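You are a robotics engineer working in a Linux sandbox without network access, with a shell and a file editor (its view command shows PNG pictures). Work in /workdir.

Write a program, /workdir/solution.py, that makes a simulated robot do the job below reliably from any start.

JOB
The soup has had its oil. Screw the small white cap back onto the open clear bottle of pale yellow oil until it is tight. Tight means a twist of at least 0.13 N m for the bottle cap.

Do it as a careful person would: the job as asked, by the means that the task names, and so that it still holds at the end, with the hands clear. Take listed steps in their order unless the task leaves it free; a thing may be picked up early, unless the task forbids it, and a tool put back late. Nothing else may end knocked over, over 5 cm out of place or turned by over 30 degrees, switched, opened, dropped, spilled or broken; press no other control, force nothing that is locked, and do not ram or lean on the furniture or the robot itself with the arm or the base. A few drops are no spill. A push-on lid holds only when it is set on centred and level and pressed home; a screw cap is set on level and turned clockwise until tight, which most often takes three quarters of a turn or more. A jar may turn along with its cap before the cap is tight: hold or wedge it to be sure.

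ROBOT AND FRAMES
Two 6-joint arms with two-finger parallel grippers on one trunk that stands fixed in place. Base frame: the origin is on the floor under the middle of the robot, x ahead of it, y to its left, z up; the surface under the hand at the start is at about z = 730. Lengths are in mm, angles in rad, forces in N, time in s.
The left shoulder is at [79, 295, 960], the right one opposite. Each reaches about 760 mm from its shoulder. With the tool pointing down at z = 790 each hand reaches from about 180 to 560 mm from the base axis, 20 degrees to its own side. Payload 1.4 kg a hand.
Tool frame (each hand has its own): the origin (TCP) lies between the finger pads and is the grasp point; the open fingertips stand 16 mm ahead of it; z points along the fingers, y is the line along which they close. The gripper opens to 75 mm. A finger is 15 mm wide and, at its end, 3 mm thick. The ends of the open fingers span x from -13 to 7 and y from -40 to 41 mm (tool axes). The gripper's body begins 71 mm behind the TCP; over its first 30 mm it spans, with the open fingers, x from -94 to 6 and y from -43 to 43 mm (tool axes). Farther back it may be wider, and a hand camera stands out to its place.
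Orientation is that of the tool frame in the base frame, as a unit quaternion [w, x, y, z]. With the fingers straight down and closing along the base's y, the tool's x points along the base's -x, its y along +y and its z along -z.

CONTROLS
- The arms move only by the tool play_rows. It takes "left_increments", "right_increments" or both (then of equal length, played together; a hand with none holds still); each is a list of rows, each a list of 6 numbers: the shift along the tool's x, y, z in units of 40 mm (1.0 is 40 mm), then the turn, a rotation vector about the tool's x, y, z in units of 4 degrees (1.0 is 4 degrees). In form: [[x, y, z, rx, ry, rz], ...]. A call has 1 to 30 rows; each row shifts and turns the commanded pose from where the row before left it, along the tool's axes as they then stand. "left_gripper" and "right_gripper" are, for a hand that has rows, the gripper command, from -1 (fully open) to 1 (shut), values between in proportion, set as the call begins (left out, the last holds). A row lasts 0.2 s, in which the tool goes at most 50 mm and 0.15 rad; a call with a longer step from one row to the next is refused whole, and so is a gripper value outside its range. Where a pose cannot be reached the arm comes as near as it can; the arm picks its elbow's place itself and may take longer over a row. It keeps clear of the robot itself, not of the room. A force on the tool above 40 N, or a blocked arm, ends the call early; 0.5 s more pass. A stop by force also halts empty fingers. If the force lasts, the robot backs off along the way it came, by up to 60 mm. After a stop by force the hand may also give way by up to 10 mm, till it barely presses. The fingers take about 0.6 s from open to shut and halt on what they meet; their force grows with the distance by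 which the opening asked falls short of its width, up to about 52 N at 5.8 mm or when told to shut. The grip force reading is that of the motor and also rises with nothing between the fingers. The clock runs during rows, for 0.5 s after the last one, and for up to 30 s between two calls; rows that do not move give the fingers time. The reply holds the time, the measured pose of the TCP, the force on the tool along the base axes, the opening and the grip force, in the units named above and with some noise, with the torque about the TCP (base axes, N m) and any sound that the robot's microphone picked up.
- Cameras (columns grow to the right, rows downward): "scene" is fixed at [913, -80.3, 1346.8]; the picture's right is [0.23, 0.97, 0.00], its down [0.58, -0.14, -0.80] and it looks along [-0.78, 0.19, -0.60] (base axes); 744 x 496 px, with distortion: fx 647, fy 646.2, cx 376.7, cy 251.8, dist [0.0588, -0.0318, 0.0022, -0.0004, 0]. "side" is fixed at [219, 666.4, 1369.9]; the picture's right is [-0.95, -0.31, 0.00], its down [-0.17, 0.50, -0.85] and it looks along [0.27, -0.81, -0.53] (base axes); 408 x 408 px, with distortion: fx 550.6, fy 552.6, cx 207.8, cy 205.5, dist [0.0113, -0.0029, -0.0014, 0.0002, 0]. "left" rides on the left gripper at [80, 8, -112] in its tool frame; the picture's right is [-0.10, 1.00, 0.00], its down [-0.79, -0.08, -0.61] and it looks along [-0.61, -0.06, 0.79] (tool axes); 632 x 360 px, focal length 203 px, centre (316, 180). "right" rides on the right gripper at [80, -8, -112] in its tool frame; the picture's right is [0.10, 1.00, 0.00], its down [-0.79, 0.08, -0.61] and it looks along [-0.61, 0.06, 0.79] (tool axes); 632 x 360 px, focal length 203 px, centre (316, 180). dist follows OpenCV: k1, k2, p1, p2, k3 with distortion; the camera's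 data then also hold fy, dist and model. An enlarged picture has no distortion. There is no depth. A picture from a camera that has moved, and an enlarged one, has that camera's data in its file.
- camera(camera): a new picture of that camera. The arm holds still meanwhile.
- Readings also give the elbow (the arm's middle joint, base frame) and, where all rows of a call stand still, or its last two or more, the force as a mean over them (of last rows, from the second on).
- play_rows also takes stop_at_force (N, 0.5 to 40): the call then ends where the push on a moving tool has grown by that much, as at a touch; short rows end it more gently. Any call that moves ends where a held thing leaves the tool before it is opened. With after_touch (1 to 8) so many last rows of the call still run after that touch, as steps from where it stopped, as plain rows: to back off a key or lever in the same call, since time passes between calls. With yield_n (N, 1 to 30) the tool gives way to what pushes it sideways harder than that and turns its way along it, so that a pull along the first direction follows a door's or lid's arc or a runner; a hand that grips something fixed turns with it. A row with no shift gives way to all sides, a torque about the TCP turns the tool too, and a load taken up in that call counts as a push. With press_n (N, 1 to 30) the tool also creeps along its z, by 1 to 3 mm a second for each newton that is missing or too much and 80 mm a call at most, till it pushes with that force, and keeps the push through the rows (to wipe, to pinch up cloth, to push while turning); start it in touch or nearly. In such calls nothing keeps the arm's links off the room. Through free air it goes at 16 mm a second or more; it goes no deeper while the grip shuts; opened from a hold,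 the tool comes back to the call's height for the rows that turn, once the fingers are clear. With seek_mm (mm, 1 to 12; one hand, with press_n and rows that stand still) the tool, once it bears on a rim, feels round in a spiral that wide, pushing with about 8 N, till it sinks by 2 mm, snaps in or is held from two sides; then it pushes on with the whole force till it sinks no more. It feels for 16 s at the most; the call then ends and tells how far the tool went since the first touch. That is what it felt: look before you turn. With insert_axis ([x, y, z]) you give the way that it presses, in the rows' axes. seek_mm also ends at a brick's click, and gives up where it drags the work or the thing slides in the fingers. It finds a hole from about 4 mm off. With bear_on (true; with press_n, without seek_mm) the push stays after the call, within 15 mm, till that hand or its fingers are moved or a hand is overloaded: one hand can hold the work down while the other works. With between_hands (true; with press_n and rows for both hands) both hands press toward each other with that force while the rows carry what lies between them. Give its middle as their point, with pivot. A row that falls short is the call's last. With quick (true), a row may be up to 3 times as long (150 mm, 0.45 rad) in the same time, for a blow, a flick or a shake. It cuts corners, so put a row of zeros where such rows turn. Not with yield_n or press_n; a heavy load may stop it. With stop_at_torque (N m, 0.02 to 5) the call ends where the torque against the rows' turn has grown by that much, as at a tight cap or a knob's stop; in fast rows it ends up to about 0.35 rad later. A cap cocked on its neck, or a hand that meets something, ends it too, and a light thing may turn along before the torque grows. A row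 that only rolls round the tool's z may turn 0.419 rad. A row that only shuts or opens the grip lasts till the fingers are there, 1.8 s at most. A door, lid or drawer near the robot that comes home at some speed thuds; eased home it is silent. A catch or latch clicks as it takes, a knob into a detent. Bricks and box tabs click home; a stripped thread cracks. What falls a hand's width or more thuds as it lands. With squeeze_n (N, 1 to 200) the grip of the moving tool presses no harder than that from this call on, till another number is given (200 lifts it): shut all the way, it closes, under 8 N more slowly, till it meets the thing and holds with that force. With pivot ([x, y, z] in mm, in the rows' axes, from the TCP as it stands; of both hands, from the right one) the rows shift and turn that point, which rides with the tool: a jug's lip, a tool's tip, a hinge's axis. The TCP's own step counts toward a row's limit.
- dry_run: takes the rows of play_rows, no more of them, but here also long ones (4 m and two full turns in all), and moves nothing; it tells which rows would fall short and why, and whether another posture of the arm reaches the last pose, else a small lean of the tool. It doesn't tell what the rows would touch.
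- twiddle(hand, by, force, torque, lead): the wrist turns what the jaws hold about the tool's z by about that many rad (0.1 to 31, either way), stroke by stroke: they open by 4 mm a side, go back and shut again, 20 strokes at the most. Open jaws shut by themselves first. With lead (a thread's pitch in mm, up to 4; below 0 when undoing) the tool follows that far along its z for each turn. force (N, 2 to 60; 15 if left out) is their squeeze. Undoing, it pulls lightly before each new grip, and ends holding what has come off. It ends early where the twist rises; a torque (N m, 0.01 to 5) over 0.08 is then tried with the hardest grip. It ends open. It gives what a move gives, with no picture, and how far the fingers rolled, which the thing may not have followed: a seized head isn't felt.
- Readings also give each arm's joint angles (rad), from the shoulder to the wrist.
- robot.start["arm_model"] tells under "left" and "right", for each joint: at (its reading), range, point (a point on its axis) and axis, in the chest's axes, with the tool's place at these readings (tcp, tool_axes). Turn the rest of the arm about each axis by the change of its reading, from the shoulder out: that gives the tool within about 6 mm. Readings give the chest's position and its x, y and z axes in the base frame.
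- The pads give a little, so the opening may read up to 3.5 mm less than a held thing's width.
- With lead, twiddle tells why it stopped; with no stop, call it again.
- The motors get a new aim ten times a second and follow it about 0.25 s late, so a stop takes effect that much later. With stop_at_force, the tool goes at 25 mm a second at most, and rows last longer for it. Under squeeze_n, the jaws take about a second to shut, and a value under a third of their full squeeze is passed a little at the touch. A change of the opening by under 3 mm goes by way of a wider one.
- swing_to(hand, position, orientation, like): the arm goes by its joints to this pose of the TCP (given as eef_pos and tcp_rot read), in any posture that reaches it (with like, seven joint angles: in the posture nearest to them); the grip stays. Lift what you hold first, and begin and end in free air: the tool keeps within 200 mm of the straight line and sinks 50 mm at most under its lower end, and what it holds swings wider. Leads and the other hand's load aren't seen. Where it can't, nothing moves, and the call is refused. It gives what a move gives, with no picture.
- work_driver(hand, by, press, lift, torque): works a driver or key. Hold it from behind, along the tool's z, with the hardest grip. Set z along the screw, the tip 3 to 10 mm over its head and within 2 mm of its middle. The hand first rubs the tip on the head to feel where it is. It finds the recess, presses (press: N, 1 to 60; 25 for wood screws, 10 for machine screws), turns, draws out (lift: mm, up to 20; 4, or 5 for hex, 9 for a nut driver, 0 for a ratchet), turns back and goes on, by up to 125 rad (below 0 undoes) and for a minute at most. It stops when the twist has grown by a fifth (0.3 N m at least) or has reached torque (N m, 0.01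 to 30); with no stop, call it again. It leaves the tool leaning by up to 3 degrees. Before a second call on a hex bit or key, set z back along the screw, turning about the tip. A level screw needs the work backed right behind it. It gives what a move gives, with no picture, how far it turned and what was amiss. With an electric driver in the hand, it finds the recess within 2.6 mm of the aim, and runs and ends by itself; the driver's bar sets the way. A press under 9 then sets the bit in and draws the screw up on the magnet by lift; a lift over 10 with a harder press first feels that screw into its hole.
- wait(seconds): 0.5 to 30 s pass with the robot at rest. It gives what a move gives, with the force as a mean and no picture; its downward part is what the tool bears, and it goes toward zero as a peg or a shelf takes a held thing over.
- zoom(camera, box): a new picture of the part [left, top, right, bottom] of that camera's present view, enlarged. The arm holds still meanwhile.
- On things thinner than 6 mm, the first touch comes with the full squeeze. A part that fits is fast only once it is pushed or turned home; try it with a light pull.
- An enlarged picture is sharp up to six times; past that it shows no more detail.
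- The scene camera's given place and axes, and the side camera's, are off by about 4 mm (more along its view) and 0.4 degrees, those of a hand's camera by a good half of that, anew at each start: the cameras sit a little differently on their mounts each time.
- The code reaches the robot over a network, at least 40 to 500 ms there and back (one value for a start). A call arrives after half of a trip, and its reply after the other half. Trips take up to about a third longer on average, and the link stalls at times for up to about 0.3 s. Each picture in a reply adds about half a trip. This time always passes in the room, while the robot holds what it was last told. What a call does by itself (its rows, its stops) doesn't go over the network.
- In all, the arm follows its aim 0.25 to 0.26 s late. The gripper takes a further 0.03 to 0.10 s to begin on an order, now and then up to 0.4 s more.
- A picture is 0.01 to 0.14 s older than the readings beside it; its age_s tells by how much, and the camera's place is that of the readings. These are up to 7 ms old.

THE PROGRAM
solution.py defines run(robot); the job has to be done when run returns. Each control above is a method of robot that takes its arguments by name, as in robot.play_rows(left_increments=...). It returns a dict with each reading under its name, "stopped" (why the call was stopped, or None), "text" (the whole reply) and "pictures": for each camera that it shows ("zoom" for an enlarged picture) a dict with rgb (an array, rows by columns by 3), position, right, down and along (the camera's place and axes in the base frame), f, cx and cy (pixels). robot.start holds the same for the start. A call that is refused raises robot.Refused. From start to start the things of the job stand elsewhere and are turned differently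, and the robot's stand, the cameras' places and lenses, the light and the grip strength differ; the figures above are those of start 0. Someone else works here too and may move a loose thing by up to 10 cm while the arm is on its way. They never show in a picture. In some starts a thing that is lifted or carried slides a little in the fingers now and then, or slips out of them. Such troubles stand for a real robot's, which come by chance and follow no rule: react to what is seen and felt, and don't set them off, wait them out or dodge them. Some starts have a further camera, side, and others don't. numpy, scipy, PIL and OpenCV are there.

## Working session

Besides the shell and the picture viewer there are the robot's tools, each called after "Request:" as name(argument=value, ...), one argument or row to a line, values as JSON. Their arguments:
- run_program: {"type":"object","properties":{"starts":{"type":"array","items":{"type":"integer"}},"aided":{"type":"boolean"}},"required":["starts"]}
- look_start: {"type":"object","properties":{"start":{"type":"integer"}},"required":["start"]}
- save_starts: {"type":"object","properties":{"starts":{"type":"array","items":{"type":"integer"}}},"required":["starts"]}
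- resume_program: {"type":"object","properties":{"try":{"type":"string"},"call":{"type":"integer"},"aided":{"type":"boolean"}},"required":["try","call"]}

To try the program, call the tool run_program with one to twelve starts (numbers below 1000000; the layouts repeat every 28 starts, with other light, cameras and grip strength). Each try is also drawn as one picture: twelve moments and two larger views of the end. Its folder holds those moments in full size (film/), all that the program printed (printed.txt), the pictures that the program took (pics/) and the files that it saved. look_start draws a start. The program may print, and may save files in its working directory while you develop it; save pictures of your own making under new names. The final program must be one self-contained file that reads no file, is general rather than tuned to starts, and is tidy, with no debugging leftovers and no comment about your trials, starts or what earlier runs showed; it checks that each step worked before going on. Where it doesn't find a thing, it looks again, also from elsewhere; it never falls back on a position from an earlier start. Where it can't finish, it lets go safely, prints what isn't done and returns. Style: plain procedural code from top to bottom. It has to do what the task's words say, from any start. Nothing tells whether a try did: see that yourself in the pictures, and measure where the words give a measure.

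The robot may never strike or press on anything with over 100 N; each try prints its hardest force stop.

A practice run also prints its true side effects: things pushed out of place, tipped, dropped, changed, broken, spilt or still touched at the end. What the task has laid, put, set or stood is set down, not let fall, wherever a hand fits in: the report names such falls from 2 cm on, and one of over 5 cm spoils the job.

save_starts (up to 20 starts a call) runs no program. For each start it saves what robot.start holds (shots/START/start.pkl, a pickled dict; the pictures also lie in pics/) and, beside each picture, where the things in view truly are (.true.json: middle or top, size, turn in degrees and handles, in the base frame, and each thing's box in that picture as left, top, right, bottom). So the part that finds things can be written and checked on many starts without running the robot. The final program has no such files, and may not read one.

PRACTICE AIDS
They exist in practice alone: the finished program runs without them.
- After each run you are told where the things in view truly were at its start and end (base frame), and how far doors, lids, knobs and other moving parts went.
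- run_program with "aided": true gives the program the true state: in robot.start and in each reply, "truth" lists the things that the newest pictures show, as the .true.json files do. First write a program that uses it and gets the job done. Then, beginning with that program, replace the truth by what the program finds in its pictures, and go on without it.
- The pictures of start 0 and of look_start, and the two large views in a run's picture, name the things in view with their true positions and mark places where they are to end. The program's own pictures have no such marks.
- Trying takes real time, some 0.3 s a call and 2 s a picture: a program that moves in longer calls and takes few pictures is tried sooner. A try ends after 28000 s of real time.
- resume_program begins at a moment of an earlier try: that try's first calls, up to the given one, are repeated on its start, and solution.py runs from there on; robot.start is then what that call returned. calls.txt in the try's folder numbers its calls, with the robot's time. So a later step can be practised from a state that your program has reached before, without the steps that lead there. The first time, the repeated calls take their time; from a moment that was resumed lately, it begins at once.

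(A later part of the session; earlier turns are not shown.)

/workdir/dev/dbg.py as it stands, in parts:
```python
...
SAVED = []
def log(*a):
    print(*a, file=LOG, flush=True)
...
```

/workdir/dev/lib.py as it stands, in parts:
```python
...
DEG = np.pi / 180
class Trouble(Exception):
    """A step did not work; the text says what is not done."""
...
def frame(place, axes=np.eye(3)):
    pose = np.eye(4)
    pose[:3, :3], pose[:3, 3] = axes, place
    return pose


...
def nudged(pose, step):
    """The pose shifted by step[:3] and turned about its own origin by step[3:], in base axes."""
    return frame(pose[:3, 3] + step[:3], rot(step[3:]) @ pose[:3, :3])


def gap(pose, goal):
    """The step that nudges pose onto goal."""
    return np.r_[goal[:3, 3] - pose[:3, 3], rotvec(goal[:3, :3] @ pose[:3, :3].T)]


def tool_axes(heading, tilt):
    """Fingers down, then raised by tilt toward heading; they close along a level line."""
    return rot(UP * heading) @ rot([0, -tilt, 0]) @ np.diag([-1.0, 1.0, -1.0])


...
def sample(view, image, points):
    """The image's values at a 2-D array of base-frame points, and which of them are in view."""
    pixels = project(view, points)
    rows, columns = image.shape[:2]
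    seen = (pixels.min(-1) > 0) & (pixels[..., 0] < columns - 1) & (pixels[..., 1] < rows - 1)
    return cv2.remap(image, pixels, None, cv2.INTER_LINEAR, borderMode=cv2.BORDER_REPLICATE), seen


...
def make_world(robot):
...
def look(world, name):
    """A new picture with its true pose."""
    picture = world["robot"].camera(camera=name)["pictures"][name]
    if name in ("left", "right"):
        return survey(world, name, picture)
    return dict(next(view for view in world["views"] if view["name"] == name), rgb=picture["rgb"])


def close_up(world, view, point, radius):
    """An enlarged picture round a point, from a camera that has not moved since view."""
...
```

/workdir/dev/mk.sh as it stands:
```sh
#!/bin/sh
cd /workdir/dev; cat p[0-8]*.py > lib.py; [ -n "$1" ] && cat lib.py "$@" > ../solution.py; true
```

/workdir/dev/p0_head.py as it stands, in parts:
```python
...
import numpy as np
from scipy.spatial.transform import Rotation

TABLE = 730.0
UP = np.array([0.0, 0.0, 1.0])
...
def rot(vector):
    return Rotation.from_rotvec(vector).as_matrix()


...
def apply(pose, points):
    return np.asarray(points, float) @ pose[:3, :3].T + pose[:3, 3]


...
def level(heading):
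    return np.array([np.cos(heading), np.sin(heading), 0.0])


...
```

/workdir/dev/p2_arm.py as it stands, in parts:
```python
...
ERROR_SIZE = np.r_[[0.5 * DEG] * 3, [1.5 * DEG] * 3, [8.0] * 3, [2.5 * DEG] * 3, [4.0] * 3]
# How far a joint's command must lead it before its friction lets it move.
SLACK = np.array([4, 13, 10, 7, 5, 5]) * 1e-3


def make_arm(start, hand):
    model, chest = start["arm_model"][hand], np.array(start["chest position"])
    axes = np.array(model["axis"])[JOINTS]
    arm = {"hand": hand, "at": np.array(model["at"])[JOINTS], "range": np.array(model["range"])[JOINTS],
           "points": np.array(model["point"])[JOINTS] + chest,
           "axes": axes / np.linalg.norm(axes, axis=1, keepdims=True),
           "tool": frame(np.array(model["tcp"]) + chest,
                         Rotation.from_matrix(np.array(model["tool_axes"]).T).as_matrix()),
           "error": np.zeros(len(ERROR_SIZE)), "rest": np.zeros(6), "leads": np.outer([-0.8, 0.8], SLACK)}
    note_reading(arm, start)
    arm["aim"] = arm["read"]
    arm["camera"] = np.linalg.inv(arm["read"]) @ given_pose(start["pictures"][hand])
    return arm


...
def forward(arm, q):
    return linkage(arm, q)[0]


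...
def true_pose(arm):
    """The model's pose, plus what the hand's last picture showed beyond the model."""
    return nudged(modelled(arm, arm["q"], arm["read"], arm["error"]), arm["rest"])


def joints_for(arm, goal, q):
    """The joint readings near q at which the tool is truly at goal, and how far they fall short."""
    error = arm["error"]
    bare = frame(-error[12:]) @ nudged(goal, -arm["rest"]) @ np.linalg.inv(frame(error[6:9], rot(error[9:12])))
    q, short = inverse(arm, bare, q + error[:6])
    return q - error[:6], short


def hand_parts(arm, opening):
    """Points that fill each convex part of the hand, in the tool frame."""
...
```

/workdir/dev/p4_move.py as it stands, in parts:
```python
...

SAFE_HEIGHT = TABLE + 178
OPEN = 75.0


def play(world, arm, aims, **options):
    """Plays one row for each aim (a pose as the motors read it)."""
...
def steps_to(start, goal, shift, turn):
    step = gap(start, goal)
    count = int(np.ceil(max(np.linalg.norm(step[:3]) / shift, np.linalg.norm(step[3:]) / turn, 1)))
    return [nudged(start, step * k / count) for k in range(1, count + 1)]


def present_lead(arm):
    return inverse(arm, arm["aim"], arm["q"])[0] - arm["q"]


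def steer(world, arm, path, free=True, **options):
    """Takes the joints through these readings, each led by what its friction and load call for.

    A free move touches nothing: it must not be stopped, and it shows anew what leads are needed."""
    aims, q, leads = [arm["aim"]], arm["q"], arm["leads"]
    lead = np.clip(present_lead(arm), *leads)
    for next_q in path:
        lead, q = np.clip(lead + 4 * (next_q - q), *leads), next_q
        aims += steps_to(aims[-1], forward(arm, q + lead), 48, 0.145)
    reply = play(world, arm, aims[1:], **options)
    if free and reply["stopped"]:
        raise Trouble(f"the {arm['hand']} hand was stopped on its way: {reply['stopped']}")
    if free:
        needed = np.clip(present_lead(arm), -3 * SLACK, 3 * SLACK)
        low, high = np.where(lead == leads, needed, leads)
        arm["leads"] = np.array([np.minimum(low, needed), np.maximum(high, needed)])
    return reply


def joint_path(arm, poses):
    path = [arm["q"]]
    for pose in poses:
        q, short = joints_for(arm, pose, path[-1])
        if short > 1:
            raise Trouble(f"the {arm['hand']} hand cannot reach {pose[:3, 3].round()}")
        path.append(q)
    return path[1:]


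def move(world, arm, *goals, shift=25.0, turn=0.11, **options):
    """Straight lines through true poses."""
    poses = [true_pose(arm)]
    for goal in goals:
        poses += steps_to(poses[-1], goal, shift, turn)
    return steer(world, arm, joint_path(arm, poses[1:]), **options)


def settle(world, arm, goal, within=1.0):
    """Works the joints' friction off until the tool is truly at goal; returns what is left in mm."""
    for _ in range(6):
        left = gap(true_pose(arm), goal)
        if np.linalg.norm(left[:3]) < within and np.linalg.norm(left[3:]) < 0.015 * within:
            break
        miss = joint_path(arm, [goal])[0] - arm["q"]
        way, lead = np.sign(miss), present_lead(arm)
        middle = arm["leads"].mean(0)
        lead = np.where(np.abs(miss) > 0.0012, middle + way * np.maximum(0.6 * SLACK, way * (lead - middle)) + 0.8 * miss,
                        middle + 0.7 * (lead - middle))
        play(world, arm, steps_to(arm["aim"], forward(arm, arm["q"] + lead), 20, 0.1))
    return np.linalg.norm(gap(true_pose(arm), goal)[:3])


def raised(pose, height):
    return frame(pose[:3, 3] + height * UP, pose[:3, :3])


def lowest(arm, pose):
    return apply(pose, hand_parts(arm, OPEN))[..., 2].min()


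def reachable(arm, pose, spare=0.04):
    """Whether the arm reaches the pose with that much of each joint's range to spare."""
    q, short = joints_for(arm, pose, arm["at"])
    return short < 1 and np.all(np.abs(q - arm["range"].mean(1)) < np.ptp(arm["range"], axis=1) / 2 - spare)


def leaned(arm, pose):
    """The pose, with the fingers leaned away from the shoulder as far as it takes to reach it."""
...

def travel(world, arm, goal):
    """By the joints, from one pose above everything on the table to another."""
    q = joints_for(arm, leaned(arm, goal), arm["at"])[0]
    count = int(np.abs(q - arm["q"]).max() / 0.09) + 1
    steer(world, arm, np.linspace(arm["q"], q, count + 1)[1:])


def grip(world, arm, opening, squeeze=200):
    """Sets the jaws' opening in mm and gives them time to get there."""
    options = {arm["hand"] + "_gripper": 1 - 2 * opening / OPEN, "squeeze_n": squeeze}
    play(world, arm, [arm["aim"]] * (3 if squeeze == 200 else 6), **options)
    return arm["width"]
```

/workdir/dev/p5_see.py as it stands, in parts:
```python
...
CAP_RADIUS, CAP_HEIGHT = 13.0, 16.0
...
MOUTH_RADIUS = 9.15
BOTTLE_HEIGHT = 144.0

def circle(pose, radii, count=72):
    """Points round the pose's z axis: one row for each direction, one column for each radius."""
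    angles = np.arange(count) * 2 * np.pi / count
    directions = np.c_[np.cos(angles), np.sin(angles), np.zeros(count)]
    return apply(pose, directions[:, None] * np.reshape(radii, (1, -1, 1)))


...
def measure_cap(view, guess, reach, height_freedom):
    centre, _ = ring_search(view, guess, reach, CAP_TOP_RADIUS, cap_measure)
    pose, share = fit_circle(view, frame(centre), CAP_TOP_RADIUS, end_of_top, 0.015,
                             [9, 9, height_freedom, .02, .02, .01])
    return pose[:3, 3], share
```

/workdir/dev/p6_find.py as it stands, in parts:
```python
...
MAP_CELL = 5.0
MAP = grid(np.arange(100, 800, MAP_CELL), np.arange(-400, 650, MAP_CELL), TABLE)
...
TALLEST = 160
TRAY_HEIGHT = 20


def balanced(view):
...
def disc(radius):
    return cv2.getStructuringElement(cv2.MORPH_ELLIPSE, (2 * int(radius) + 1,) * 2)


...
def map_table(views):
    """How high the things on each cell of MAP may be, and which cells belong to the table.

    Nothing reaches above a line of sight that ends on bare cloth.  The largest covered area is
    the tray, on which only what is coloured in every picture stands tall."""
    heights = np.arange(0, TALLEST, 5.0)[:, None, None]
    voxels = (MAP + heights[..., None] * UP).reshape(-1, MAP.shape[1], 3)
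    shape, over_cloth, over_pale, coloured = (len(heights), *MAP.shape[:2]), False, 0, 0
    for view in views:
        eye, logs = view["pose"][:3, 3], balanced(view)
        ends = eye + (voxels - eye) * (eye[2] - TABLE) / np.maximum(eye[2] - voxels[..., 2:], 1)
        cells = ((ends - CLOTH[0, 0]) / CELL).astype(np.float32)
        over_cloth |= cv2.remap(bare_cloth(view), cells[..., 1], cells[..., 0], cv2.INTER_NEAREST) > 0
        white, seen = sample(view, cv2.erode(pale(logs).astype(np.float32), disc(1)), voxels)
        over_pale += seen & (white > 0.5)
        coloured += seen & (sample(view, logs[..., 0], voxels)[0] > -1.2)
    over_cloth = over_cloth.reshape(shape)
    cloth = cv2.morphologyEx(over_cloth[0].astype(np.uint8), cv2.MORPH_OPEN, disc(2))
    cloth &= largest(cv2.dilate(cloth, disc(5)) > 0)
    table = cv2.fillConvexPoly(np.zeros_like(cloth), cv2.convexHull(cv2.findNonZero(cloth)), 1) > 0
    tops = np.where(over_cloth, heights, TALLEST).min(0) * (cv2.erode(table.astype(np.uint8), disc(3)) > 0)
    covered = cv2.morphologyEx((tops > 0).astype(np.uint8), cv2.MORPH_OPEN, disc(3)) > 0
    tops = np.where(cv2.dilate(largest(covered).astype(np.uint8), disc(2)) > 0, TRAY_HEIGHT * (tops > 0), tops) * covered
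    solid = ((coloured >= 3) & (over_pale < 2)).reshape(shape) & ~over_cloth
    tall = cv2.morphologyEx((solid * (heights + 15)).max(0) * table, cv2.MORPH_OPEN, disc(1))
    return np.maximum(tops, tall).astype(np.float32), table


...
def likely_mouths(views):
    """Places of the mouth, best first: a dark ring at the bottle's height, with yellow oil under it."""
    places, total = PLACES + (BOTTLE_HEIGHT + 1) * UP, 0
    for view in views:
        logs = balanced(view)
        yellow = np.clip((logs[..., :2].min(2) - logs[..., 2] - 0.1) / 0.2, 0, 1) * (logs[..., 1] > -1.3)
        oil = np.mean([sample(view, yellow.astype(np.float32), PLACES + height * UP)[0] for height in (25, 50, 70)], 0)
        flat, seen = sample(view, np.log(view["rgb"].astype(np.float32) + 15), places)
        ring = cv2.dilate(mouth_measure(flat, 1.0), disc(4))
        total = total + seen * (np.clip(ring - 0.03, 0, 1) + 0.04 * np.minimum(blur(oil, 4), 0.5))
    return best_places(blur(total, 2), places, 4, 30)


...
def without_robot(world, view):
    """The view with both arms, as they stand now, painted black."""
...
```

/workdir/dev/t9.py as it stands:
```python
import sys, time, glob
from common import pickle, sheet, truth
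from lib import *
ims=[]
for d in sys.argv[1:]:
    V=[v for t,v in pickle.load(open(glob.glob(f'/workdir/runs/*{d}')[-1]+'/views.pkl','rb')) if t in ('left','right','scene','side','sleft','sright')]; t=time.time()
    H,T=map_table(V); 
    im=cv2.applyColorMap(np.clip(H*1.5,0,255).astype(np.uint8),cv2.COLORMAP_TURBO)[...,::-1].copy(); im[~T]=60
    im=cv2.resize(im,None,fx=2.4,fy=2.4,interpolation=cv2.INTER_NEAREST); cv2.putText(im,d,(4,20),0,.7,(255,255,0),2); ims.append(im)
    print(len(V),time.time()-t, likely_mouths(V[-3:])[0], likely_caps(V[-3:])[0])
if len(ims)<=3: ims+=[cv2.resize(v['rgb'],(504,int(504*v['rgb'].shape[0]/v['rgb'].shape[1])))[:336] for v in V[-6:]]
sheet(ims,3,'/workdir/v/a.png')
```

View /workdir/v/a.png

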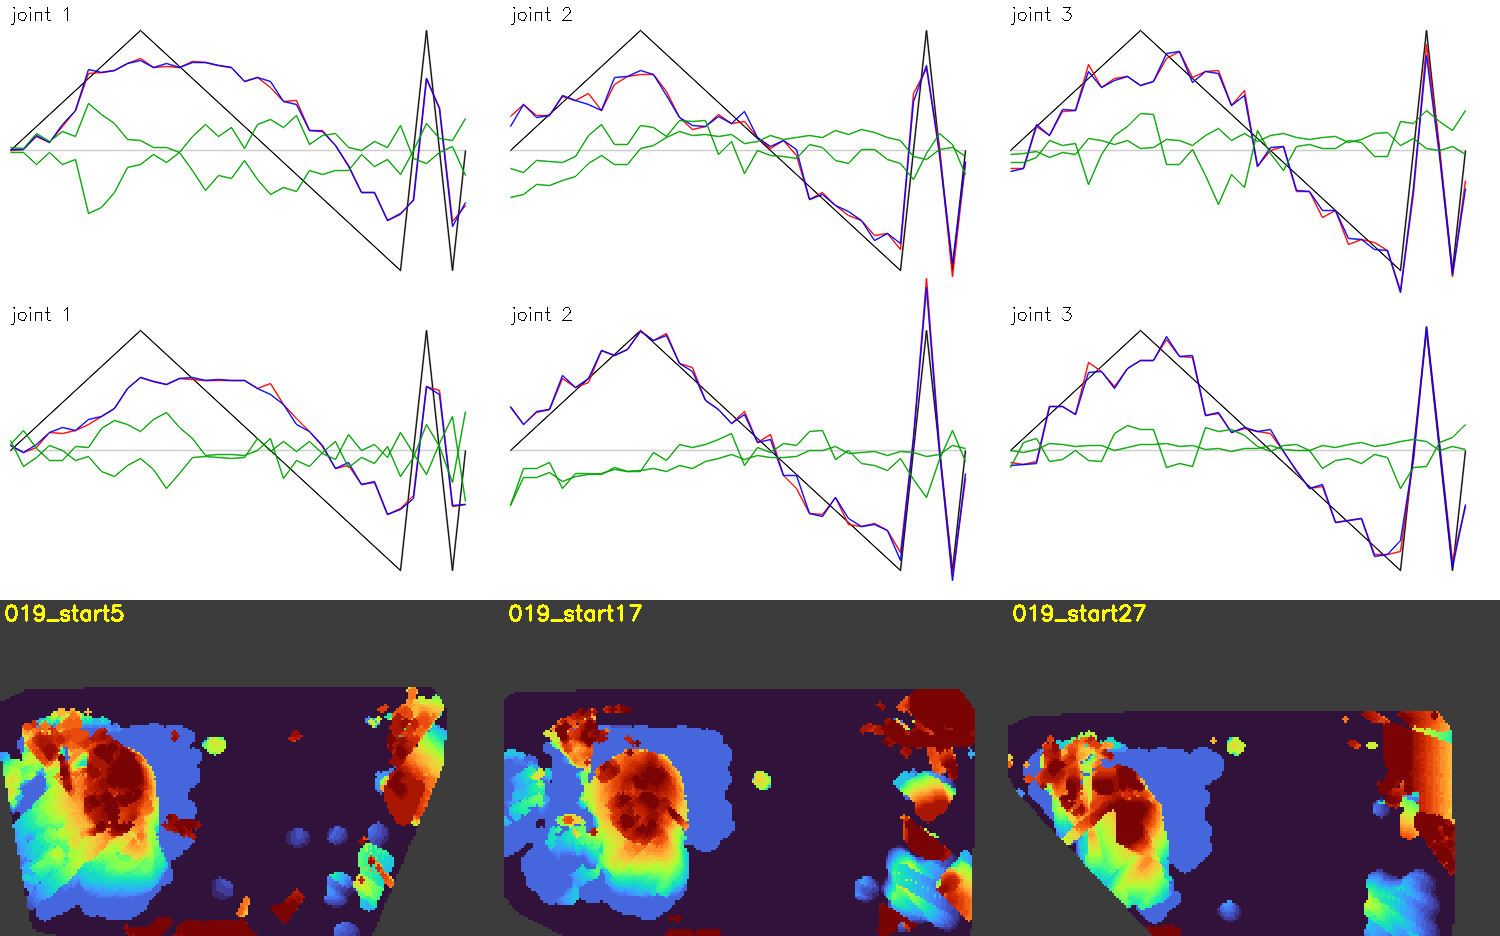

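```bash
cd /workdir/dev; python3 - <<'E'
s=open('p2_arm.py').read()
s=s.replace(', "leads": np.outer([-0.8, 0.8], SLACK)','').replace('''# How far a joint's command must lead it before its friction lets it move.
SLACK = np.array([4, 13, 10, 7, 5, 5]) * 1e-3
''','')
open('p2_arm.py','w').write(s)
s=open('p4_move.py').read()
s=s.replace('''OPEN = 75.0
''','''OPEN = 75.0
# How far a joint's command must lead it before its friction lets it move.
SLACK = np.array([4, 15, 8, 5, 5, 5]) * 1e-3
''')
old=s[s.index('def steer('):s.index('def joint_path(')]
s=s.replace(old,'''def steer(world, arm, path, free=True, **options):
    """Takes the joints through these readings, each led by its slack.  A free move must not be stopped."""
    aims, q, lead = [arm["aim"]], arm["q"], present_lead(arm)
    for next_q in path:
        lead, q = np.clip(lead + 4 * (next_q - q), -0.9 * SLACK, 0.9 * SLACK), next_q
        aims += steps_to(aims[-1], forward(arm, q + lead), 48, 0.145)
    reply = play(world, arm, aims[1:], **options)
    if free and reply["stopped"]:
        raise Trouble(f"the {arm['hand']} hand was stopped on its way: {reply['stopped']}")
    return reply


''')
open('p4_move.py','w').write(s)
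E
cat > e10.py <<'E'


def settle2(w, arm, goal, jump, gain, rows, thr, keep_):
    errs = []
    for _ in range(8):
        errs.append(np.linalg.norm(gap(true_pose(arm), goal)[:3]))
        if errs[-1] < 1.3: break
        miss = joint_path(arm, [goal])[0] - arm["q"]
        way, lead = np.sign(miss), present_lead(arm)
        lead = np.where(np.abs(miss) > thr, way * np.maximum(jump * SLACK, way * lead) + gain * miss, keep_ * lead)
        a = forward(arm, arm["q"] + lead); st = gap(arm['aim'], a)
        play(w, arm, [nudged(arm['aim'], st * k / rows) for k in range(1, rows + 1)])
    return errs

def job(robot):
    w = dict(robot=robot, left=make_arm(robot.start, 'left'), right=make_arm(robot.start, 'right')); L, R = w['left'], w['right']; robot.quiet = True
    travel(w, R, frame([330, -340, 1000], tool_axes(0 * DEG, 0)))
    T = np.array([.0015, .0015, .002, .004, .004, .006]); J = np.array([.6, .7, 0, 0, .6, .6]); N = np.array([.6, .7, -9, -9, .6, .6])
    V = dict(A=(.6, .8, 1, .0012, .7), B=(J, .7, 1, T, .8), C=(J, .7, 4, T, .8), D=(.6, .8, 4, .0012, .7), E=(N, .7, 1, T, 1.), F=(N, .7, 4, T, 1.))
    res = {k: [] for k in V}; rng = np.random.default_rng(1)
    for base in (frame([420, 60, 930], tool_axes(30 * DEG, 0)), frame([560, 20, 940], tool_axes(-30 * DEG, 40 * DEG))):
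        travel(w, L, base)
        for k in range(8):
            for name, v in V.items():
                g = nudged(base, np.r_[rng.normal(size=3) * [8, 8, 12], 0, 0, 0])
                try: move(w, L, g, shift=10); res[name].append(settle2(w, L, g, *v))
                except Trouble: pass
    for name, r in res.items():
        log(name, 'first', np.mean([e[0] for e in r]).round(1), 'tries', np.mean([len(e) - 1 for e in r]).round(1), 'fails', [e[-1].round(1).item() for e in r if e[-1] > 1.3], 'worst on way', np.mean([max(e[1:] + [0]) for e in r]).round(1))
E
./mk.sh dbg.py e10.py
```

```text
(no output)
```

Request:
run_program(
  starts=[5,17],
)

```text
start 5: the program ran to its end; ended at 541 s after 372 calls; force stops 0; side effects: none; picture: runs/021_start5/film.png
truly, at the start (base frame, mm): almond oil bottle middle [400.0, 44.0, 802.0], turned -14.0 degrees; marrow piece middle [411.0, -191.0, 825.0], turned 90.0 degrees; green pepper piece middle [439.0, -152.0, 824.0], turned 90.0 degrees; cabbage piece middle [455.0, -124.0, 825.0], turned 90.0 degrees; tomato piece middle [434.0, -195.0, 821.0], turned 90.0 degrees; marrow piece middle [450.0, -173.0, 823.0], turned 90.0 degrees; cabbage piece middle [468.0, -150.0, 825.0], turned 90.0 degrees; onion piece middle [471.0, -105.0, 823.0], turned 90.0 degrees; onion piece middle [478.0, -130.0, 823.0], turned 90.0 degrees; marrow piece middle [448.0, -231.0, 824.0], turned 90.0 degrees; marrow piece middle [486.0, -160.0, 825.0], turned 90.0 degrees; bottle cap middle [402.0, -306.0, 867.0], turned 87.0 degrees; tomato piece middle [478.0, -193.0, 820.0], turned 90.0 degrees; tomato piece middle [501.0, -140.0, 822.0], turned 90.0 degrees; pumpkin piece middle [506.0, -112.0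, 822.0], turned 90.0 degrees; onion piece middle [476.0, -228.0, 823.0], turned 90.0 degrees
truly, at the end (base frame, mm): almond oil bottle middle [400.0, 44.0, 802.0], turned -14.0 degrees; bottle cap middle [402.0, -306.0, 867.0], turned 87.0 degrees; pumpkin piece middle [506.0, -112.0, 822.0], turned 90.0 degrees; onion piece middle [471.0, -105.0, 823.0], turned 90.0 degrees; marrow piece middle [543.0, -140.0, 823.0], turned 90.0 degrees; tomato piece middle [501.0, -140.0, 822.0], turned 90.0 degrees; onion piece middle [478.0, -130.0, 823.0], turned 90.0 degrees; cabbage piece middle [455.0, -124.0, 825.0], turned 90.0 degrees; bottle cap middle [540.0, 90.0, 738.0], turned 90.0 degrees; cabbage piece middle [518.0, -156.0, 826.0], turned 90.0 degrees; cabbage piece middle [468.0, -150.0, 825.0], turned 90.0 degrees; marrow piece middle [486.0, -160.0, 825.0], turned 90.0 degrees; tomato piece middle [536.0, -172.0, 821.0], turned 90.0 degrees; marrow piece middle [566.0, -182.0, 824.0], turned 90.0 degrees; olive oil bottle middle [402.0, -306.0, 804.0], turned 87.0 degrees; green pepper piece middle [439.0, -152.0, 824.0], turned 90.0 degrees

start 17: the program ran to its end; ended at 321 s after 272 calls; force stops 0; side effects: none; picture: runs/021_start17/film.png
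truly, at the start (base frame, mm): almond oil bottle middle [466.0, 131.0, 802.0], turned -33.0 degrees; green pepper piece middle [439.0, -102.0, 824.0], turned 90.0 degrees; onion piece middle [471.0, -55.0, 823.0], turned 90.0 degrees; salt shaker middle [360.0, 420.0, 774.0], turned 100.0 degrees; marrow piece middle [450.0, -123.0, 823.0], turned 90.0 degrees; tomato piece middle [434.0, -144.0, 821.0], turned 90.0 degrees; marrow piece middle [508.0, -42.0, 825.0], turned 90.0 degrees; pumpkin piece middle [506.0, -62.0, 822.0], turned 90.0 degrees; tomato piece middle [501.0, -90.0, 822.0], turned 90.0 degrees; marrow piece middle [448.0, -181.0, 824.0], turned 90.0 degrees; tomato piece middle [478.0, -142.0, 820.0], turned 90.0 degrees; bottle cap middle [403.0, -255.0, 867.0], turned 87.0 degrees; onion piece middle [476.0, -178.0, 823.0], turned 90.0 degrees; pepper shaker middle [350.0, 500.0, 774.0], turned 70.0 degrees; glass serving bowl middle [493.0, -122.0, 786.0], turned 90.0 degrees; tomato piece middle [517.0, -147.0, 824.0], turned 90.0 degrees
truly, at the end (base frame, mm): almond oil bottle middle [466.0, 131.0, 802.0], turned -33.0 degrees; marrow piece middle [508.0, -42.0, 825.0], turned 90.0 degrees; marrow piece middle [549.0, -71.0, 824.0], turned 90.0 degrees; pumpkin piece middle [506.0, -62.0, 822.0], turned 90.0 degrees; marrow piece middle [543.0, -90.0, 823.0], turned 90.0 degrees; onion piece middle [471.0, -55.0, 823.0], turned 90.0 degrees; tomato piece middle [501.0, -90.0, 822.0], turned 90.0 degrees; bottle cap middle [403.0, -255.0, 867.0], turned 87.0 degrees; tomato piece middle [536.0, -122.0, 821.0], turned 90.0 degrees; cabbage piece middle [468.0, -100.0, 825.0], turned 90.0 degrees; green pepper piece middle [439.0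, -102.0, 824.0], turned 90.0 degrees; tomato piece middle [517.0, -147.0, 824.0], turned 90.0 degrees; bread slice middle [627.0, -73.0, 759.0]; marrow piece middle [450.0, -123.0, 823.0], turned 90.0 degrees; tomato piece middle [478.0, -142.0, 820.0], turned 90.0 degrees; glass serving bowl middle [493.0, -122.0, 786.0], turned 90.0 degrees
```

```bash
cd /workdir/dev; cat ../runs/021_start*/log.txt
```

```text
A first 2.0 tries 1.8 fails [] worst on way 1.6
B first 1.8 tries 1.8 fails [] worst on way 1.7
C first 1.6 tries 1.7 fails [] worst on way 1.6
D first 1.5 tries 1.2 fails [] worst on way 0.8
E first 2.2 tries 2.3 fails [1.8] worst on way 2.2
F first 1.7 tries 1.9 fails [] worst on way 1.6
A first 2.4 tries 2.2 fails [] worst on way 1.9
B first 2.8 tries 2.8 fails [1.6] worst on way 1.9
C first 2.7 tries 3.4 fails [2.1] worst on way 2.3
D first 2.4 tries 2.9 fails [1.6] worst on way 2.8
E first 3.1 tries 2.7 fails [] worst on way 2.4
F first 2.2 tries 2.9 fails [] worst on way 2.5
```

```bash
cd /workdir/dev; python3 - <<'E'
s=open('p4_move.py').read()
a,b=s.index('def settle('),s.index('def raised(')
s=s[:a]+'''def settle(world, arm, goal, within=1.4):
    """Works the joints' friction off until the tool is truly at goal."""
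    for _ in range(8):
        left = gap(true_pose(arm), goal)
        if np.linalg.norm(left[:3]) < within and np.linalg.norm(left[3:]) < 0.015 * within:
            break
        miss = joint_path(arm, [goal])[0] - arm["q"]
        way, lead = np.sign(miss), present_lead(arm)
        lead = np.where(np.abs(miss) > 0.0012, way * np.maximum(0.6 * SLACK, way * lead) + 0.8 * miss, 0.7 * lead)
        lead = np.clip(lead, -3.5 * SLACK, 3.5 * SLACK)
        play(world, arm, steps_to(arm["aim"], forward(arm, arm["q"] + lead), 4, 0.1))
    if np.linalg.norm(gap(true_pose(arm), goal)[:3]) > within + 5:
        raise Trouble(f"something keeps the {arm['hand']} hand from its place")


'''+s[b:]
a,b=s.index('def lowest('),s.index('def reachable(')
s=s[:a]+s[b:]
a,b=s.index('def travel('),s.index('def grip(')
s=s[:a]+'''def way_up(arm, pose):
    """Poses straight above pose, up to where the whole hand is over everything on the table."""
    rise = SAFE_HEIGHT - apply(pose, hand_parts(arm, OPEN))[..., 2].min()
    if rise < 8:
        return []
    return [leaned(arm, raised(pose, height)) for height in np.linspace(0, rise, int(rise / 35) + 2)[1:]]


def rise(world, arm):
    way = way_up(arm, true_pose(arm))
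    if way:
        move(world, arm, *way)


def go_to(world, arm, pose):
    """Straight up, across by the joints, and straight down to pose, leaning where the reach calls for it."""
    rise(world, arm)
    way = [*way_up(arm, pose)[::-1], leaned(arm, pose)]
    q = joints_for(arm, way[0], arm["at"])[0]
    steer(world, arm, np.linspace(arm["q"], q, int(np.abs(q - arm["q"]).max() / 0.09) + 2)[1:])
    if len(way) > 1:
        move(world, arm, *way[1:])


'''+s[b:]
s=s.replace('SAFE_HEIGHT = TABLE + 178','SAFE_HEIGHT = TABLE + 200')
open('p4_move.py','w').write(s)

s=open('p6_find.py').read()
s=s.replace('''    solid = ((coloured >= 3) & (over_pale < 2)).reshape(shape) & ~over_cloth
    tall = cv2.morphologyEx((solid * (heights + 15)).max(0) * table, cv2.MORPH_OPEN, disc(1))
''','''    over_pale, possible = over_pale.reshape(shape), (coloured >= 3).reshape(shape) & ~over_cloth
    solid = possible & (over_pale == 0)
    # A reflection on the soup is pale in one picture only.
    for k in range(int(SOUP_HEIGHT / 5) + 1):
        solid[k] |= cv2.morphologyEx((possible[k] & (over_pale[k] < 2)).astype(np.uint8), cv2.MORPH_OPEN, disc(14)) > 0
    tall = cv2.morphologyEx((solid * (heights + 10)).max(0) * table, cv2.MORPH_OPEN, disc(1))
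''').replace('TRAY_HEIGHT = 20\n','TRAY_HEIGHT = 20\nSOUP_HEIGHT = 100\n')
s=s.replace("(BOTTLE_HEIGHT + 1) * UP","BOTTLE_HEIGHT * UP")
open('p6_find.py','w').write(s)
s=open('p5_see.py').read()
s=s.replace('BOTTLE_HEIGHT = 144.0','BOTTLE_HEIGHT, BOTTLE_RADIUS = 145.0, 22.0')
open('p5_see.py','w').write(s)
s=open('p0_head.py').read()
s=s.replace('from scipy.spatial','from scipy import ndimage\nfrom scipy.spatial')
open('p0_head.py','w').write(s)
E
cat > p7_plan.py <<'E'
# ---------------------------------------------------------------- planning

# How the left hand takes each thing: the point taken, as a height under the thing's measured top
# and as a place in the tool frame; the jaws' opening; their squeeze; the widths that show it is held.
CAP = {"name": "cap", "depth": 5.5, "in_hand": np.array([1.0, 0, 11]), "opening": 46, "squeeze": 22,
       "widths": (22.5, 27.5), "radius": CAP_RADIUS}
OPEN_BOTTLE = {"name": "bottle", "depth": 18, "in_hand": np.zeros(3), "opening": 56, "squeeze": 45,
               "widths": (17, 24), "radius": BOTTLE_RADIUS}
CAPPED_BOTTLE = dict(OPEN_BOTTLE, depth=9, widths=(21, 27.5))
TILTS = np.array([0, 12, 24, 32, 40, 47]) * DEG


def column(top, radius):
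    """Points that fill the top of an upright cylinder."""
    return circle(frame(top), np.linspace(0, radius, 8), 32).reshape(-1, 3)


def clearances(world, *things):
    """The distance from every place over MAP to the mapped things and to these, given as points."""
    tops = world["tops"].copy()
    for points in things:
        added = np.zeros_like(tops)
        cells = np.clip(np.round((points[:, :2] - MAP[0, 0, :2]) / MAP_CELL), 0, np.array(tops.shape) - 1).astype(int)
        np.maximum.at(added, tuple(cells.T), points[:, 2] - TABLE)
        tops = np.maximum(tops, cv2.morphologyEx(added, cv2.MORPH_CLOSE, disc(2)))
    solid = (np.arange(0, 300, MAP_CELL)[:, None, None] <= tops) & (tops > 0)
    return MAP_CELL * (ndimage.distance_transform_edt(~solid) - ndimage.distance_transform_edt(solid)).transpose(1, 2, 0)


def room(field, points):
    cells = (np.reshape(points, (-1, 3)) - MAP[0, 0]) / MAP_CELL
    return ndimage.map_coordinates(field, cells.T, order=1, mode="nearest").min()


def azimuth(arm, point):
    return np.arctan2(*(point - arm["points"][0])[1::-1])


def grasp_pose(thing, top, axes):
    return frame(top - thing["depth"] * UP - axes @ thing["in_hand"], axes)


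def plan_grasp(world, field, thing, route, tilts):
    """The left tool's axes that take a thing's top along the route with most room, and that room."""
    arm, best, most = world["left"], (None, -np.inf), -np.inf
    hand = hand_parts(arm, thing["opening"])
    for tilt in tilts:
        for turn in sorted(np.arange(-100, 101, 10) * DEG, key=abs):
            axes = tool_axes(azimuth(arm, route[0]) + turn, tilt)
            poses, cost = [grasp_pose(thing, top, axes) for top in route], 6 * tilt + abs(turn)
            if 20 - cost > most:
                space = min(20, *(room(field, apply(pose, hand)) for pose in poses))
                if space - cost > most and all(reachable(arm, pose, 0.06) for pose in poses):
                    best, most = (axes, space), space - cost
    return best


def plan_carry(world, field, thing, top, target):
    """How to carry a thing low over the table: the tool's axes, the lift, and the room left."""
    for lift in (14, 36):
        route = np.linspace(top, target, int(np.linalg.norm(target - top) / 15) + 3)
        feet = [column(np.r_[point[:2], TABLE + lift], thing["radius"]) for point in route]
        space = room(field, feet) - min(room(field, feet[0]) - 10, 0) * (lift > 14)
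        if space >= 8:
            axes, space = plan_grasp(world, field, thing, [top, *np.linspace(top, target, 4) + lift * UP, target], TILTS)
            return axes, lift, space
    return None, 0, -np.inf


def hold_pose(mouth, heading):
    """The right hand lies almost level round the bottle's body, its camera just over the table."""
    return frame(mouth - 56 * UP - 9 * level(heading), tool_axes(heading, 78 * DEG))


def plan_hold(world, field, mouth, least):
    """The right hand's heading, and the left hand's first and last heading in a stroke; or None."""
    left, right, best, most = world["left"], world["right"], None, -np.inf
    hand, turnable = hand_parts(right, OPEN), None
    for heading in np.arange(10, 111, 5) * DEG:
        pose = hold_pose(mouth, heading)
        space = room(field, apply(pose, hand))
        wrist_clear = mouth[0] - 275 * np.cos(heading) - 35 * np.sin(heading) > 210
        if space < least or not wrist_clear or not reachable(right, pose):
            continue
        if turnable is None:
            turnable = [turn for turn in azimuth(left, mouth) + np.arange(0, 120, 5) * DEG
                        if reachable(left, frame(mouth + 24 * UP, tool_axes(turn, 0)), 0.05)]
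        stroke = [turn for turn in turnable if -50 * DEG < turn - heading < 22 * DEG]
        if len(stroke) > 8 and min(space, 25) + len(stroke) > most:
            best, most = {"heading": heading, "stroke": (stroke[-1], stroke[0])}, min(space, 25) + len(stroke)
    return best


def free_places(world, field, top, reach):
    """Where else on bare cloth, within reach of the left shoulder, a thing's top could be; nearest first."""
    inside = cv2.erode(world["table"].astype(np.uint8), disc(50 / MAP_CELL)) > 0
    near = np.linalg.norm((MAP - world["left"]["points"][0])[..., :2], axis=2) < reach
    places = MAP[::4, ::4][(inside & near & (field[..., 1] > 50))[::4, ::4]].astype(float)
    places[:, 2] = top[2]
    return places[np.argsort(np.linalg.norm(places - top, axis=1))][:60]


E
cat > p8_job.py <<'E'
# ---------------------------------------------------------------- finding the bottle and the cap

PARKED = {"left": frame([370, 310, 990], tool_axes(-10 * DEG, 0)), "right": frame([330, -340, 1000], tool_axes(0, 0))}
LOOKOUTS = [frame([480, 200, 970], tool_axes(30 * DEG, 10 * DEG)), frame([410, 70, 990], tool_axes(-60 * DEG, 0)),
            frame([560, 60, 990], tool_axes(-20 * DEG, 20 * DEG)), frame([480, -30, 1000], tool_axes(-40 * DEG, 20 * DEG)),
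            frame([340, 160, 1000], tool_axes(-70 * DEG, 15 * DEG)), frame([560, 260, 990], tool_axes(0, 20 * DEG))]
SIGHTS = {"bottle": (likely_mouths, measure_mouth, 0.6), "cap": (likely_caps, measure_cap, 0.5)}


def fixed_views(world):
    return [without_robot(world, look(world, name)) for name in world["cameras"][:-2]]


def locate(world, name, guess, reach=15, view=None):
    """The bottle's mouth or the cap's rim near guess, by the left camera; None if it is not there."""
    _, measure, least = SIGHTS[name]
    point, share = measure(close_up(world, view or look(world, "left"), guess, reach + 30), guess, reach, 0.7)
    return point if share >= least else None


def find(world, name, views):
    """Searches the whole table, from one lookout after another; adds the pictures to views."""
    for pose in [None, *LOOKOUTS[1:], LOOKOUTS[0]]:
        if pose is not None:
            go_to(world, world["left"], pose)
        view = look(world, "left")
        views.append(without_robot(world, view))
        for guess in SIGHTS[name][0](views[-5:])[:3]:
            point = locate(world, name, guess, view=view)
            if point is not None:
                return point
    raise Trouble(f"the {name} is nowhere to be seen")


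def look_round(world, views):
    """Finds the bottle and the cap, and maps everything else."""
    left, right = world["left"], world["right"]
    go_to(world, left, PARKED["left"])
    for pose in (frame([390, -130, 990], tool_axes(80 * DEG, 0)), PARKED["right"]):
        go_to(world, right, pose)
        views.append(without_robot(world, look(world, "right")))
    views += fixed_views(world)
    go_to(world, left, LOOKOUTS[0])
    world["cap"] = find(world, "cap", views)
    go_to(world, left, LOOKOUTS[1])
    world["mouth"] = find(world, "bottle", views)
    world["tops"], world["table"] = map_table(views)
    for top, radius in ((world["mouth"], 36), (world["cap"], 28)):
        world["tops"][np.linalg.norm((MAP - top)[..., :2], axis=2) < radius] = 0


def look_down_on(world, name, top, heading):
    """Goes over a thing and measures it."""
    go_to(world, world["left"], frame(top + 72 * UP, tool_axes(heading, 0)))
    point = locate(world, name, top, 20)
    if point is None:
        raise Trouble(f"the {name} is not where it was")
    return point


# ---------------------------------------------------------------- taking and carrying

def still_held(world, thing):
    return thing["widths"][0] < world["left"]["width"] < thing["widths"][1]


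def take(world, thing, top, axes):
    """Takes a thing with the left hand, after a last look from close by; returns its top."""
    arm = world["left"]
    grip(world, arm, thing["opening"])
    go_to(world, arm, raised(grasp_pose(thing, top, axes), 48))
    top = locate(world, "cap" if thing is CAPPED_BOTTLE else thing["name"], top, 20)
    if top is None:
        raise Trouble(f"the {thing['name']} is not where it was")
    pose = grasp_pose(thing, top, axes)
    move(world, arm, leaned(arm, raised(pose, 30)), pose, shift=10)
    settle(world, arm, pose)
    if thing is not CAP:
        grip(world, arm, 0, 10)
    grip(world, arm, 0, thing["squeeze"])
    if not still_held(world, thing):
        raise Trouble(f"the left hand missed the {thing['name']}")
    world["load"] = {"thing": thing, "from": true_pose(arm), "lift": 0}
    return top


def carry(world, goal, lift):
    """Carries the left hand's load level and low to goal, sets it down and lets go."""
    arm = world["left"]
    world["load"]["lift"] = lift
    here = true_pose(arm)
    over = frame(np.r_[here[:2, 3], goal[2, 3] + lift], goal[:3, :3])
    move(world, arm, over, shift=8)
    settle(world, arm, over, 3)
    move(world, arm, raised(goal, lift), shift=14)
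    set_down(world, goal)


def set_down(world, goal):
    arm = world["left"]
    for depth in (3, 7, 11):
        move(world, arm, raised(goal, -depth), shift=5, free=False)
        if true_pose(arm)[2, 3] < goal[2, 3] + 1:
            break
    thing = world.pop("load")["thing"]
    held = still_held(world, thing)
    grip(world, arm, thing["opening"])
    if not held:
        raise Trouble(f"the {thing['name']} slipped out of the fingers")


def shift_thing(world, thing, top, target, axes, lift):
    top = take(world, thing, top, axes)
    if thing is OPEN_BOTTLE:
        world.setdefault("home", top)
    carry(world, frame(target - top) @ world["load"]["from"], lift)


def free_left_hand(world):
    """Puts a load that is still held back where it came from, opens the hand and lifts it."""
    arm, load = world["left"], world.get("load")
    if load and still_held(world, load["thing"]):
        if load["lift"]:
            carry(world, load["from"], load["lift"])
        else:
            go_to(world, arm, raised(load["from"], 14))
            set_down(world, load["from"])
    world.pop("load", None)
    if arm["width"] < 40:
        grip(world, arm, CAP["opening"])
    rise(world, arm)


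# ---------------------------------------------------------------- holding the bottle

def bring_bottle_near(world, field):
    """Stands the bottle where both hands can work on it."""
    mouth = world["mouth"]
    for place in free_places(world, field, mouth, 435):
        if np.linalg.norm((place - world["cap"])[:2]) > 110 and plan_hold(world, field, place, 20):
            axes, lift, space = plan_carry(world, field, OPEN_BOTTLE, mouth, place)
            if space > -8:
                shift_thing(world, OPEN_BOTTLE, mouth, place, axes, lift)
                world["mouth"] = place
                return
    raise Trouble("there is no place where both hands reach the bottle")


def bottle_picture(world):
    """The scene camera's picture of the bottle's body."""
    view = look(world, "scene")
    across, down = np.meshgrid(np.arange(-16, 16.0), np.arange(70, 140.0))
    points = world["mouth"] + across[..., None] * view["pose"][:3, 0] - down[..., None] * UP
    return sample(view, np.log(view["rgb"].astype(np.float32) + 15), points)[0]


def hold_bottle(world):
    left, right = world["left"], world["right"]
    field = clearances(world, column(world["cap"], CAP_RADIUS))
    if not plan_hold(world, field, world["mouth"], 10):
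        bring_bottle_near(world, field)
    mouth = world["mouth"] = look_down_on(world, "bottle", world["mouth"], azimuth(left, world["mouth"]))
    plan = plan_hold(world, field, mouth, 5)
    if not plan:
        raise Trouble("the right hand has no room to hold the bottle")
    before, pose = bottle_picture(world), hold_pose(mouth, plan["heading"])
    go_to(world, left, PARKED["left"])
    go_to(world, right, frame(pose[:3, 3] + 150 * UP - 40 * level(plan["heading"]), tool_axes(plan["heading"], 45 * DEG)))
    look(world, "right")
    for height in (180, 90):
        move(world, right, raised(pose, height))
        if cv2.matchTemplate(bottle_picture(world), before, cv2.TM_CCOEFF_NORMED).item() < 0.6:
            raise Trouble("the bottle is not where it was")
    move(world, right, raised(pose, 12), shift=15)
    move(world, right, pose, shift=5)
    settle(world, right, pose, 2)
    grip(world, right, 0, 10)
    if not 30 < grip(world, right, 0) < 46:
        raise Trouble("the right hand missed the bottle")
    world["mouth"] = look_down_on(world, "bottle", mouth, plan["stroke"][0])
    world["stroke"] = plan["stroke"]


def free_right_hand(world):
    right = world["right"]
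    if right["width"] < OPEN - 5:
        grip(world, right, OPEN - 25)
        grip(world, right, OPEN)
    go_to(world, right, PARKED["right"])


# ---------------------------------------------------------------- putting the cap on

def fetch_cap(world):
    """Takes the cap from straight above; one that lies too far for that is first brought nearer."""
    right, cap = world["right"], world["cap"]
    holder = apply(true_pose(right), hand_parts(right, right["width"])).reshape(-1, 3)
    field = clearances(world, column(world["mouth"], BOTTLE_RADIUS), holder)
    axes, space = plan_grasp(world, field, CAP, [cap], [0])
    if space < 12:
        for place in free_places(world, field, cap, 475):
            axes, space = plan_grasp(world, field, CAP, [place], [0])
            if space > 18:
                tilted, lift, space = plan_carry(world, field, CAP, cap, place)
                if space > 2:
                    shift_thing(world, CAP, cap, place, tilted, lift)
                    cap = world["cap"] = place
                    break
        else:
            raise Trouble("the left hand has no room to take the cap")
    world["cap"] = take(world, CAP, cap, axes)


def cap_in_hand(world, view, expected):
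    """The pose of the cap's rim in the left tool's frame."""
    arm = world["left"]
    guess = apply(true_pose(arm), expected)
    point, share = measure_cap(close_up(world, view, guess, 30), guess, 6, 1.0)
    if share < 0.3:
        raise Trouble("the cap has shifted in the fingers")
    return apply(np.linalg.inv(true_pose(arm)), point)


def seat_cap(world):
    """Sets the cap level on the neck; returns where its rim then is."""
    arm, axes = world["left"], tool_axes(world["stroke"][0], 0)
    rim = apply(np.linalg.inv(true_pose(arm)), world["cap"]) * [1, 0, 1]
    rim = cap_in_hand(world, look(world, "left"), rim)
    for _ in range(3):
        go_to(world, arm, frame(world["mouth"] + 56 * UP - axes @ rim, axes))
        view = look(world, "left")
        rim = cap_in_hand(world, view, rim)
        mouth = locate(world, "bottle", world["mouth"], 8, view)
        if mouth is not None:
            world["mouth"] = mouth
        over = frame(world["mouth"] + (CAP_HEIGHT + 4) * UP - axes @ rim, axes)
        move(world, arm, over, shift=8)
        settle(world, arm, over)
        play(world, arm, [arm["aim"]] * 3, press_n=8, seek_mm=5)
        if not still_held(world, CAP):
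            break
        seated = apply(true_pose(arm), rim)
        if seated[2] - world["mouth"][2] < 10 and np.linalg.norm((seated - world["mouth"])[:2]) < 8:
            return seated
    raise Trouble("the cap does not go onto the neck")


def tighten(world, rim):
    """Turns the cap clockwise, stroke by stroke, till the wrist feels it tight; returns the turn."""
    arm, (first, last), turned = world["left"], world["stroke"], 0.0
    for _ in range(20):
        grip(world, arm, 0, 30)
        if not still_held(world, CAP):
            raise Trouble("the cap is not between the fingers")
        start = true_pose(arm)
        for turn in np.linspace(0, first - last, 5)[1:]:
            axes = tool_axes(first - turn, 0)
            place = rim + rot(-turn * UP) @ (start[:3, 3] - rim) - 6 * UP
            reply = move(world, arm, frame(place, axes), turn=0.06, free=False)
            if reply["left_moment"][2] > TIGHT:
                return turned + turn
            if reply["stopped"]:
                break
        turned += turn
        world.pop("load", None)
        move(world, arm, raised(true_pose(arm), 1), free=False)
        grip(world, arm, 40)
        again = grasp_pose(CAP, rim - 2 * UP, tool_axes(first, 0))
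        move(world, arm, again)
        settle(world, arm, again, 2)
    raise Trouble("the cap turns and turns without getting tight")


TIGHT = 0.32


def screw_cap_on(world):
    fetch_cap(world)
    rim = seat_cap(world)
    turned = tighten(world, rim)
    world.pop("load", None)
    free_left_hand(world)
    world["top"] = rim - 3 * UP
    return turned


def put_bottle_back(world):
    top = world["top"]
    home = np.r_[world["home"][:2], top[2]]
    axes, lift, _ = plan_carry(world, clearances(world), CAPPED_BOTTLE, top, home)
    if axes is None:
        raise Trouble("the bottle is not back in its place")
    shift_thing(world, CAPPED_BOTTLE, top, home, axes, lift)
    rise(world, world["left"])


def run(robot):
    world = make_world(robot)
    look_round(world, [without_robot(world, view) for view in world["views"]])
    hold_bottle(world)
    screw_cap_on(world)
    go_to(world, world["left"], PARKED["left"])
    free_right_hand(world)
    if "home" in world:
        put_bottle_back(world)
    go_to(world, world["left"], PARKED["left"])
E
cat > trace.py <<'E'


import pickle, traceback, time, functools
np.set_printoptions(precision=1, suppress=True, linewidth=220)
LOG = open('log.txt', 'w'); SAVED = []; STATE = {'depth': 0, 'robot': None, 'world': None}
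def log(*a): print(' ' * STATE['depth'], *a, file=LOG, flush=True)
def keep(tag, view): SAVED.append((f"{STATE['robot'].n}{tag}", {k: v for k, v in view.items() if k not in ('arm', 'print', 'slope')}))
def brief(x):
    if isinstance(x, np.ndarray) and x.shape == (4, 4): return f'{x[:3, 3]}{brief(x[:3, :3])}'
    if isinstance(x, np.ndarray) and x.shape == (3, 3): return f'<h{np.arctan2(-x[0, 1], x[1, 1]) / DEG:.0f} t{np.arccos(np.clip(-x[2, 2], -1, 1)) / DEG:.0f}>'
    if isinstance(x, np.ndarray): return str(x) if x.size < 8 else '_'
    if isinstance(x, dict): return '' if 'robot' in x else x.get('hand') or x.get('name') or ' '.join(f'{k}={np.array(v) / DEG}' for k, v in x.items())
    if isinstance(x, (tuple, list)): return '(' + ' '.join(brief(y) for y in x[:4]) + ')'
    if isinstance(x, (float, np.floating)): return f'{x:.2f}'
    return str(x)
class Spy:
    def __init__(self, robot): self.robot, self.start, self.Refused, self.n, self.t = robot, robot.start, robot.Refused, 0, 0
    def __getattr__(self, name):
        def call(**k):
            r = getattr(self.robot, name)(**k); self.n += 1; self.t = r.get('t', self.t); self.last = r
            if name in ('camera', 'zoom'): return r
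            extra = [l[:170] for l in r['text'].split('\n') if not l.startswith(('left_', 'right_', 'chest', 't:')) and 'joints allow' not in l]
            if extra: log(f'#{self.n} !!', *extra[:3])
            if STATE.get('loud'): log(f'#{self.n}', brief(true_pose(STATE['world']['left'])), 'F', r['left_force'], 'Mz', r['left_moment'][2], r['right_moment'][2], 'w', r['left_grip_width'], r['right_eef_pos'])
            return r
        return call
def traced(name, enter=False):
    f = globals()[name]
    def g(*a, **k):
        if enter: log(f'#{STATE["robot"].n} t={STATE["robot"].t:.0f} {name}', *[brief(x) for x in a])
        STATE['depth'] += enter
        try: r = f(*a, **k)
        except Trouble as e:
            STATE['depth'] -= enter
            if not getattr(e, 'told', 0): e.told = 1; log(f'#{STATE["robot"].n} TROUBLE in', name, e)
            raise
        STATE['depth'] -= enter
        if not enter or r is not None: log(name, *([] if enter else [brief(x) for x in a]), '->', brief(r))
        return r
    globals()[name] = g
def watch(name, after):
    f = globals()[name]
    def g(*a, **k):
        r = f(*a, **k); after(r, *a, **k); return r
    globals()[name] = g
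for n in ENTER: traced(n, True)
for n in LEAVE: traced(n)
def _m(tag):
    def after(r, view, guess, *a, **k): keep(tag, dict(view, guess=guess, found=r[0], share=r[1])); log(f'#{STATE["robot"].n} {tag} {guess} -> {r[0] - guess} share {r[1]:.2f}')
    return after
watch('measure_cap', _m('cap')); watch('measure_mouth', _m('mouth'))
SIGHTS = {k: (v[0], globals()[v[1].__name__], *v[2:]) for k, v in SIGHTS.items()}
watch('make_world', lambda r, *a: STATE.update(world=r))
watch('map_table', lambda r, views: (SAVED.append(('map', dict(tops=r[0].copy(), table=r[1]))), [keep('over', v) for v in views]))
watch('survey', lambda r, w, n, p: r['matches'] < 40 and len(w['views']) > 1 and log('few matches', n, r['matches']))
watch('grip', lambda r, w, arm, o, s=200: o == 0 and log('grip', arm['hand'], s, '->', r))
watch('settle', lambda r, w, arm, g, within=1.4: np.linalg.norm(gap(true_pose(arm), g)[:3]) > within and log('settle left', gap(true_pose(arm), g)[:3]))
_run = run
def run(robot):
    STATE['robot'] = Spy(robot); t = time.time()
    try: (globals().get('job') or _run)(STATE['robot'])
    except Exception: log(traceback.format_exc()[-1200:]); print('CRASH', traceback.format_exc()[-150:])
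    log('end', STATE['robot'].n, STATE['robot'].t, 'real', round(time.time() - t))
    pickle.dump(SAVED, open('views.pkl', 'wb'))
def stash(w, name, **extra):
    pickle.dump(({k: v for k, v in w.items() if k != 'robot'}, extra), open(name + '.pkl', 'wb')); log('STASH', name, 'after call', w['robot'].n)
def unstash(robot, path):
    import glob
    d, extra = pickle.load(open(sorted(glob.glob('/workdir/runs/' + path))[-1], 'rb')); d['robot'] = robot; STATE['world'] = d
    return d, extra
E
cat > cfg.py <<'E'

ENTER = ['look_round', 'find', 'hold_bottle', 'bring_bottle_near', 'take', 'carry', 'fetch_cap', 'seat_cap', 'tighten', 'free_left_hand', 'free_right_hand', 'put_bottle_back']
LEAVE = ['plan_hold', 'plan_carry', 'cap_in_hand']
E
cat > post.py <<'E'

_move = move
def move(world, arm, *g, **k):
    r = _move(world, arm, *g, **k)
    if k.get('turn') == 0.06: log(f'#{STATE["robot"].n}', brief(true_pose(arm)), 'F', r['left_force'], 'Mz', r['left_moment'][2], r['right_moment'][2], 'w', r['left_grip_width'], r['right_eef_pos'])
    return r
_bp = bottle_picture
def bottle_picture(w):
    r = _bp(w); STATE.setdefault('bp', []).append(r); log('ncc', [round(cv2.matchTemplate(r, b, cv2.TM_CCOEFF_NORMED).item(), 2) for b in STATE['bp'][-3:-1]]); return r
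E
cat > dev.sh <<'E'
#!/bin/sh
cd /workdir/dev; ./mk.sh cfg.py trace.py post.py "$@"
E
chmod +x dev.sh; ./dev.sh; python3 t9.py 019_start5 019_start17 019_start27; python3 -c "
import cv2; i=cv2.imread('/workdir/v/a.png'); cv2.imwrite('/workdir/v/a.png',i[:336])"
```

```text
8 6.772385120391846 [404.  47. 875.] [542.   92.  744.8]
8 6.585202932357788 [471. 132. 875.] [546.  142.  744.8]
8 5.045974016189575 [400.  75. 875.] [585.   91.  744.8]
```

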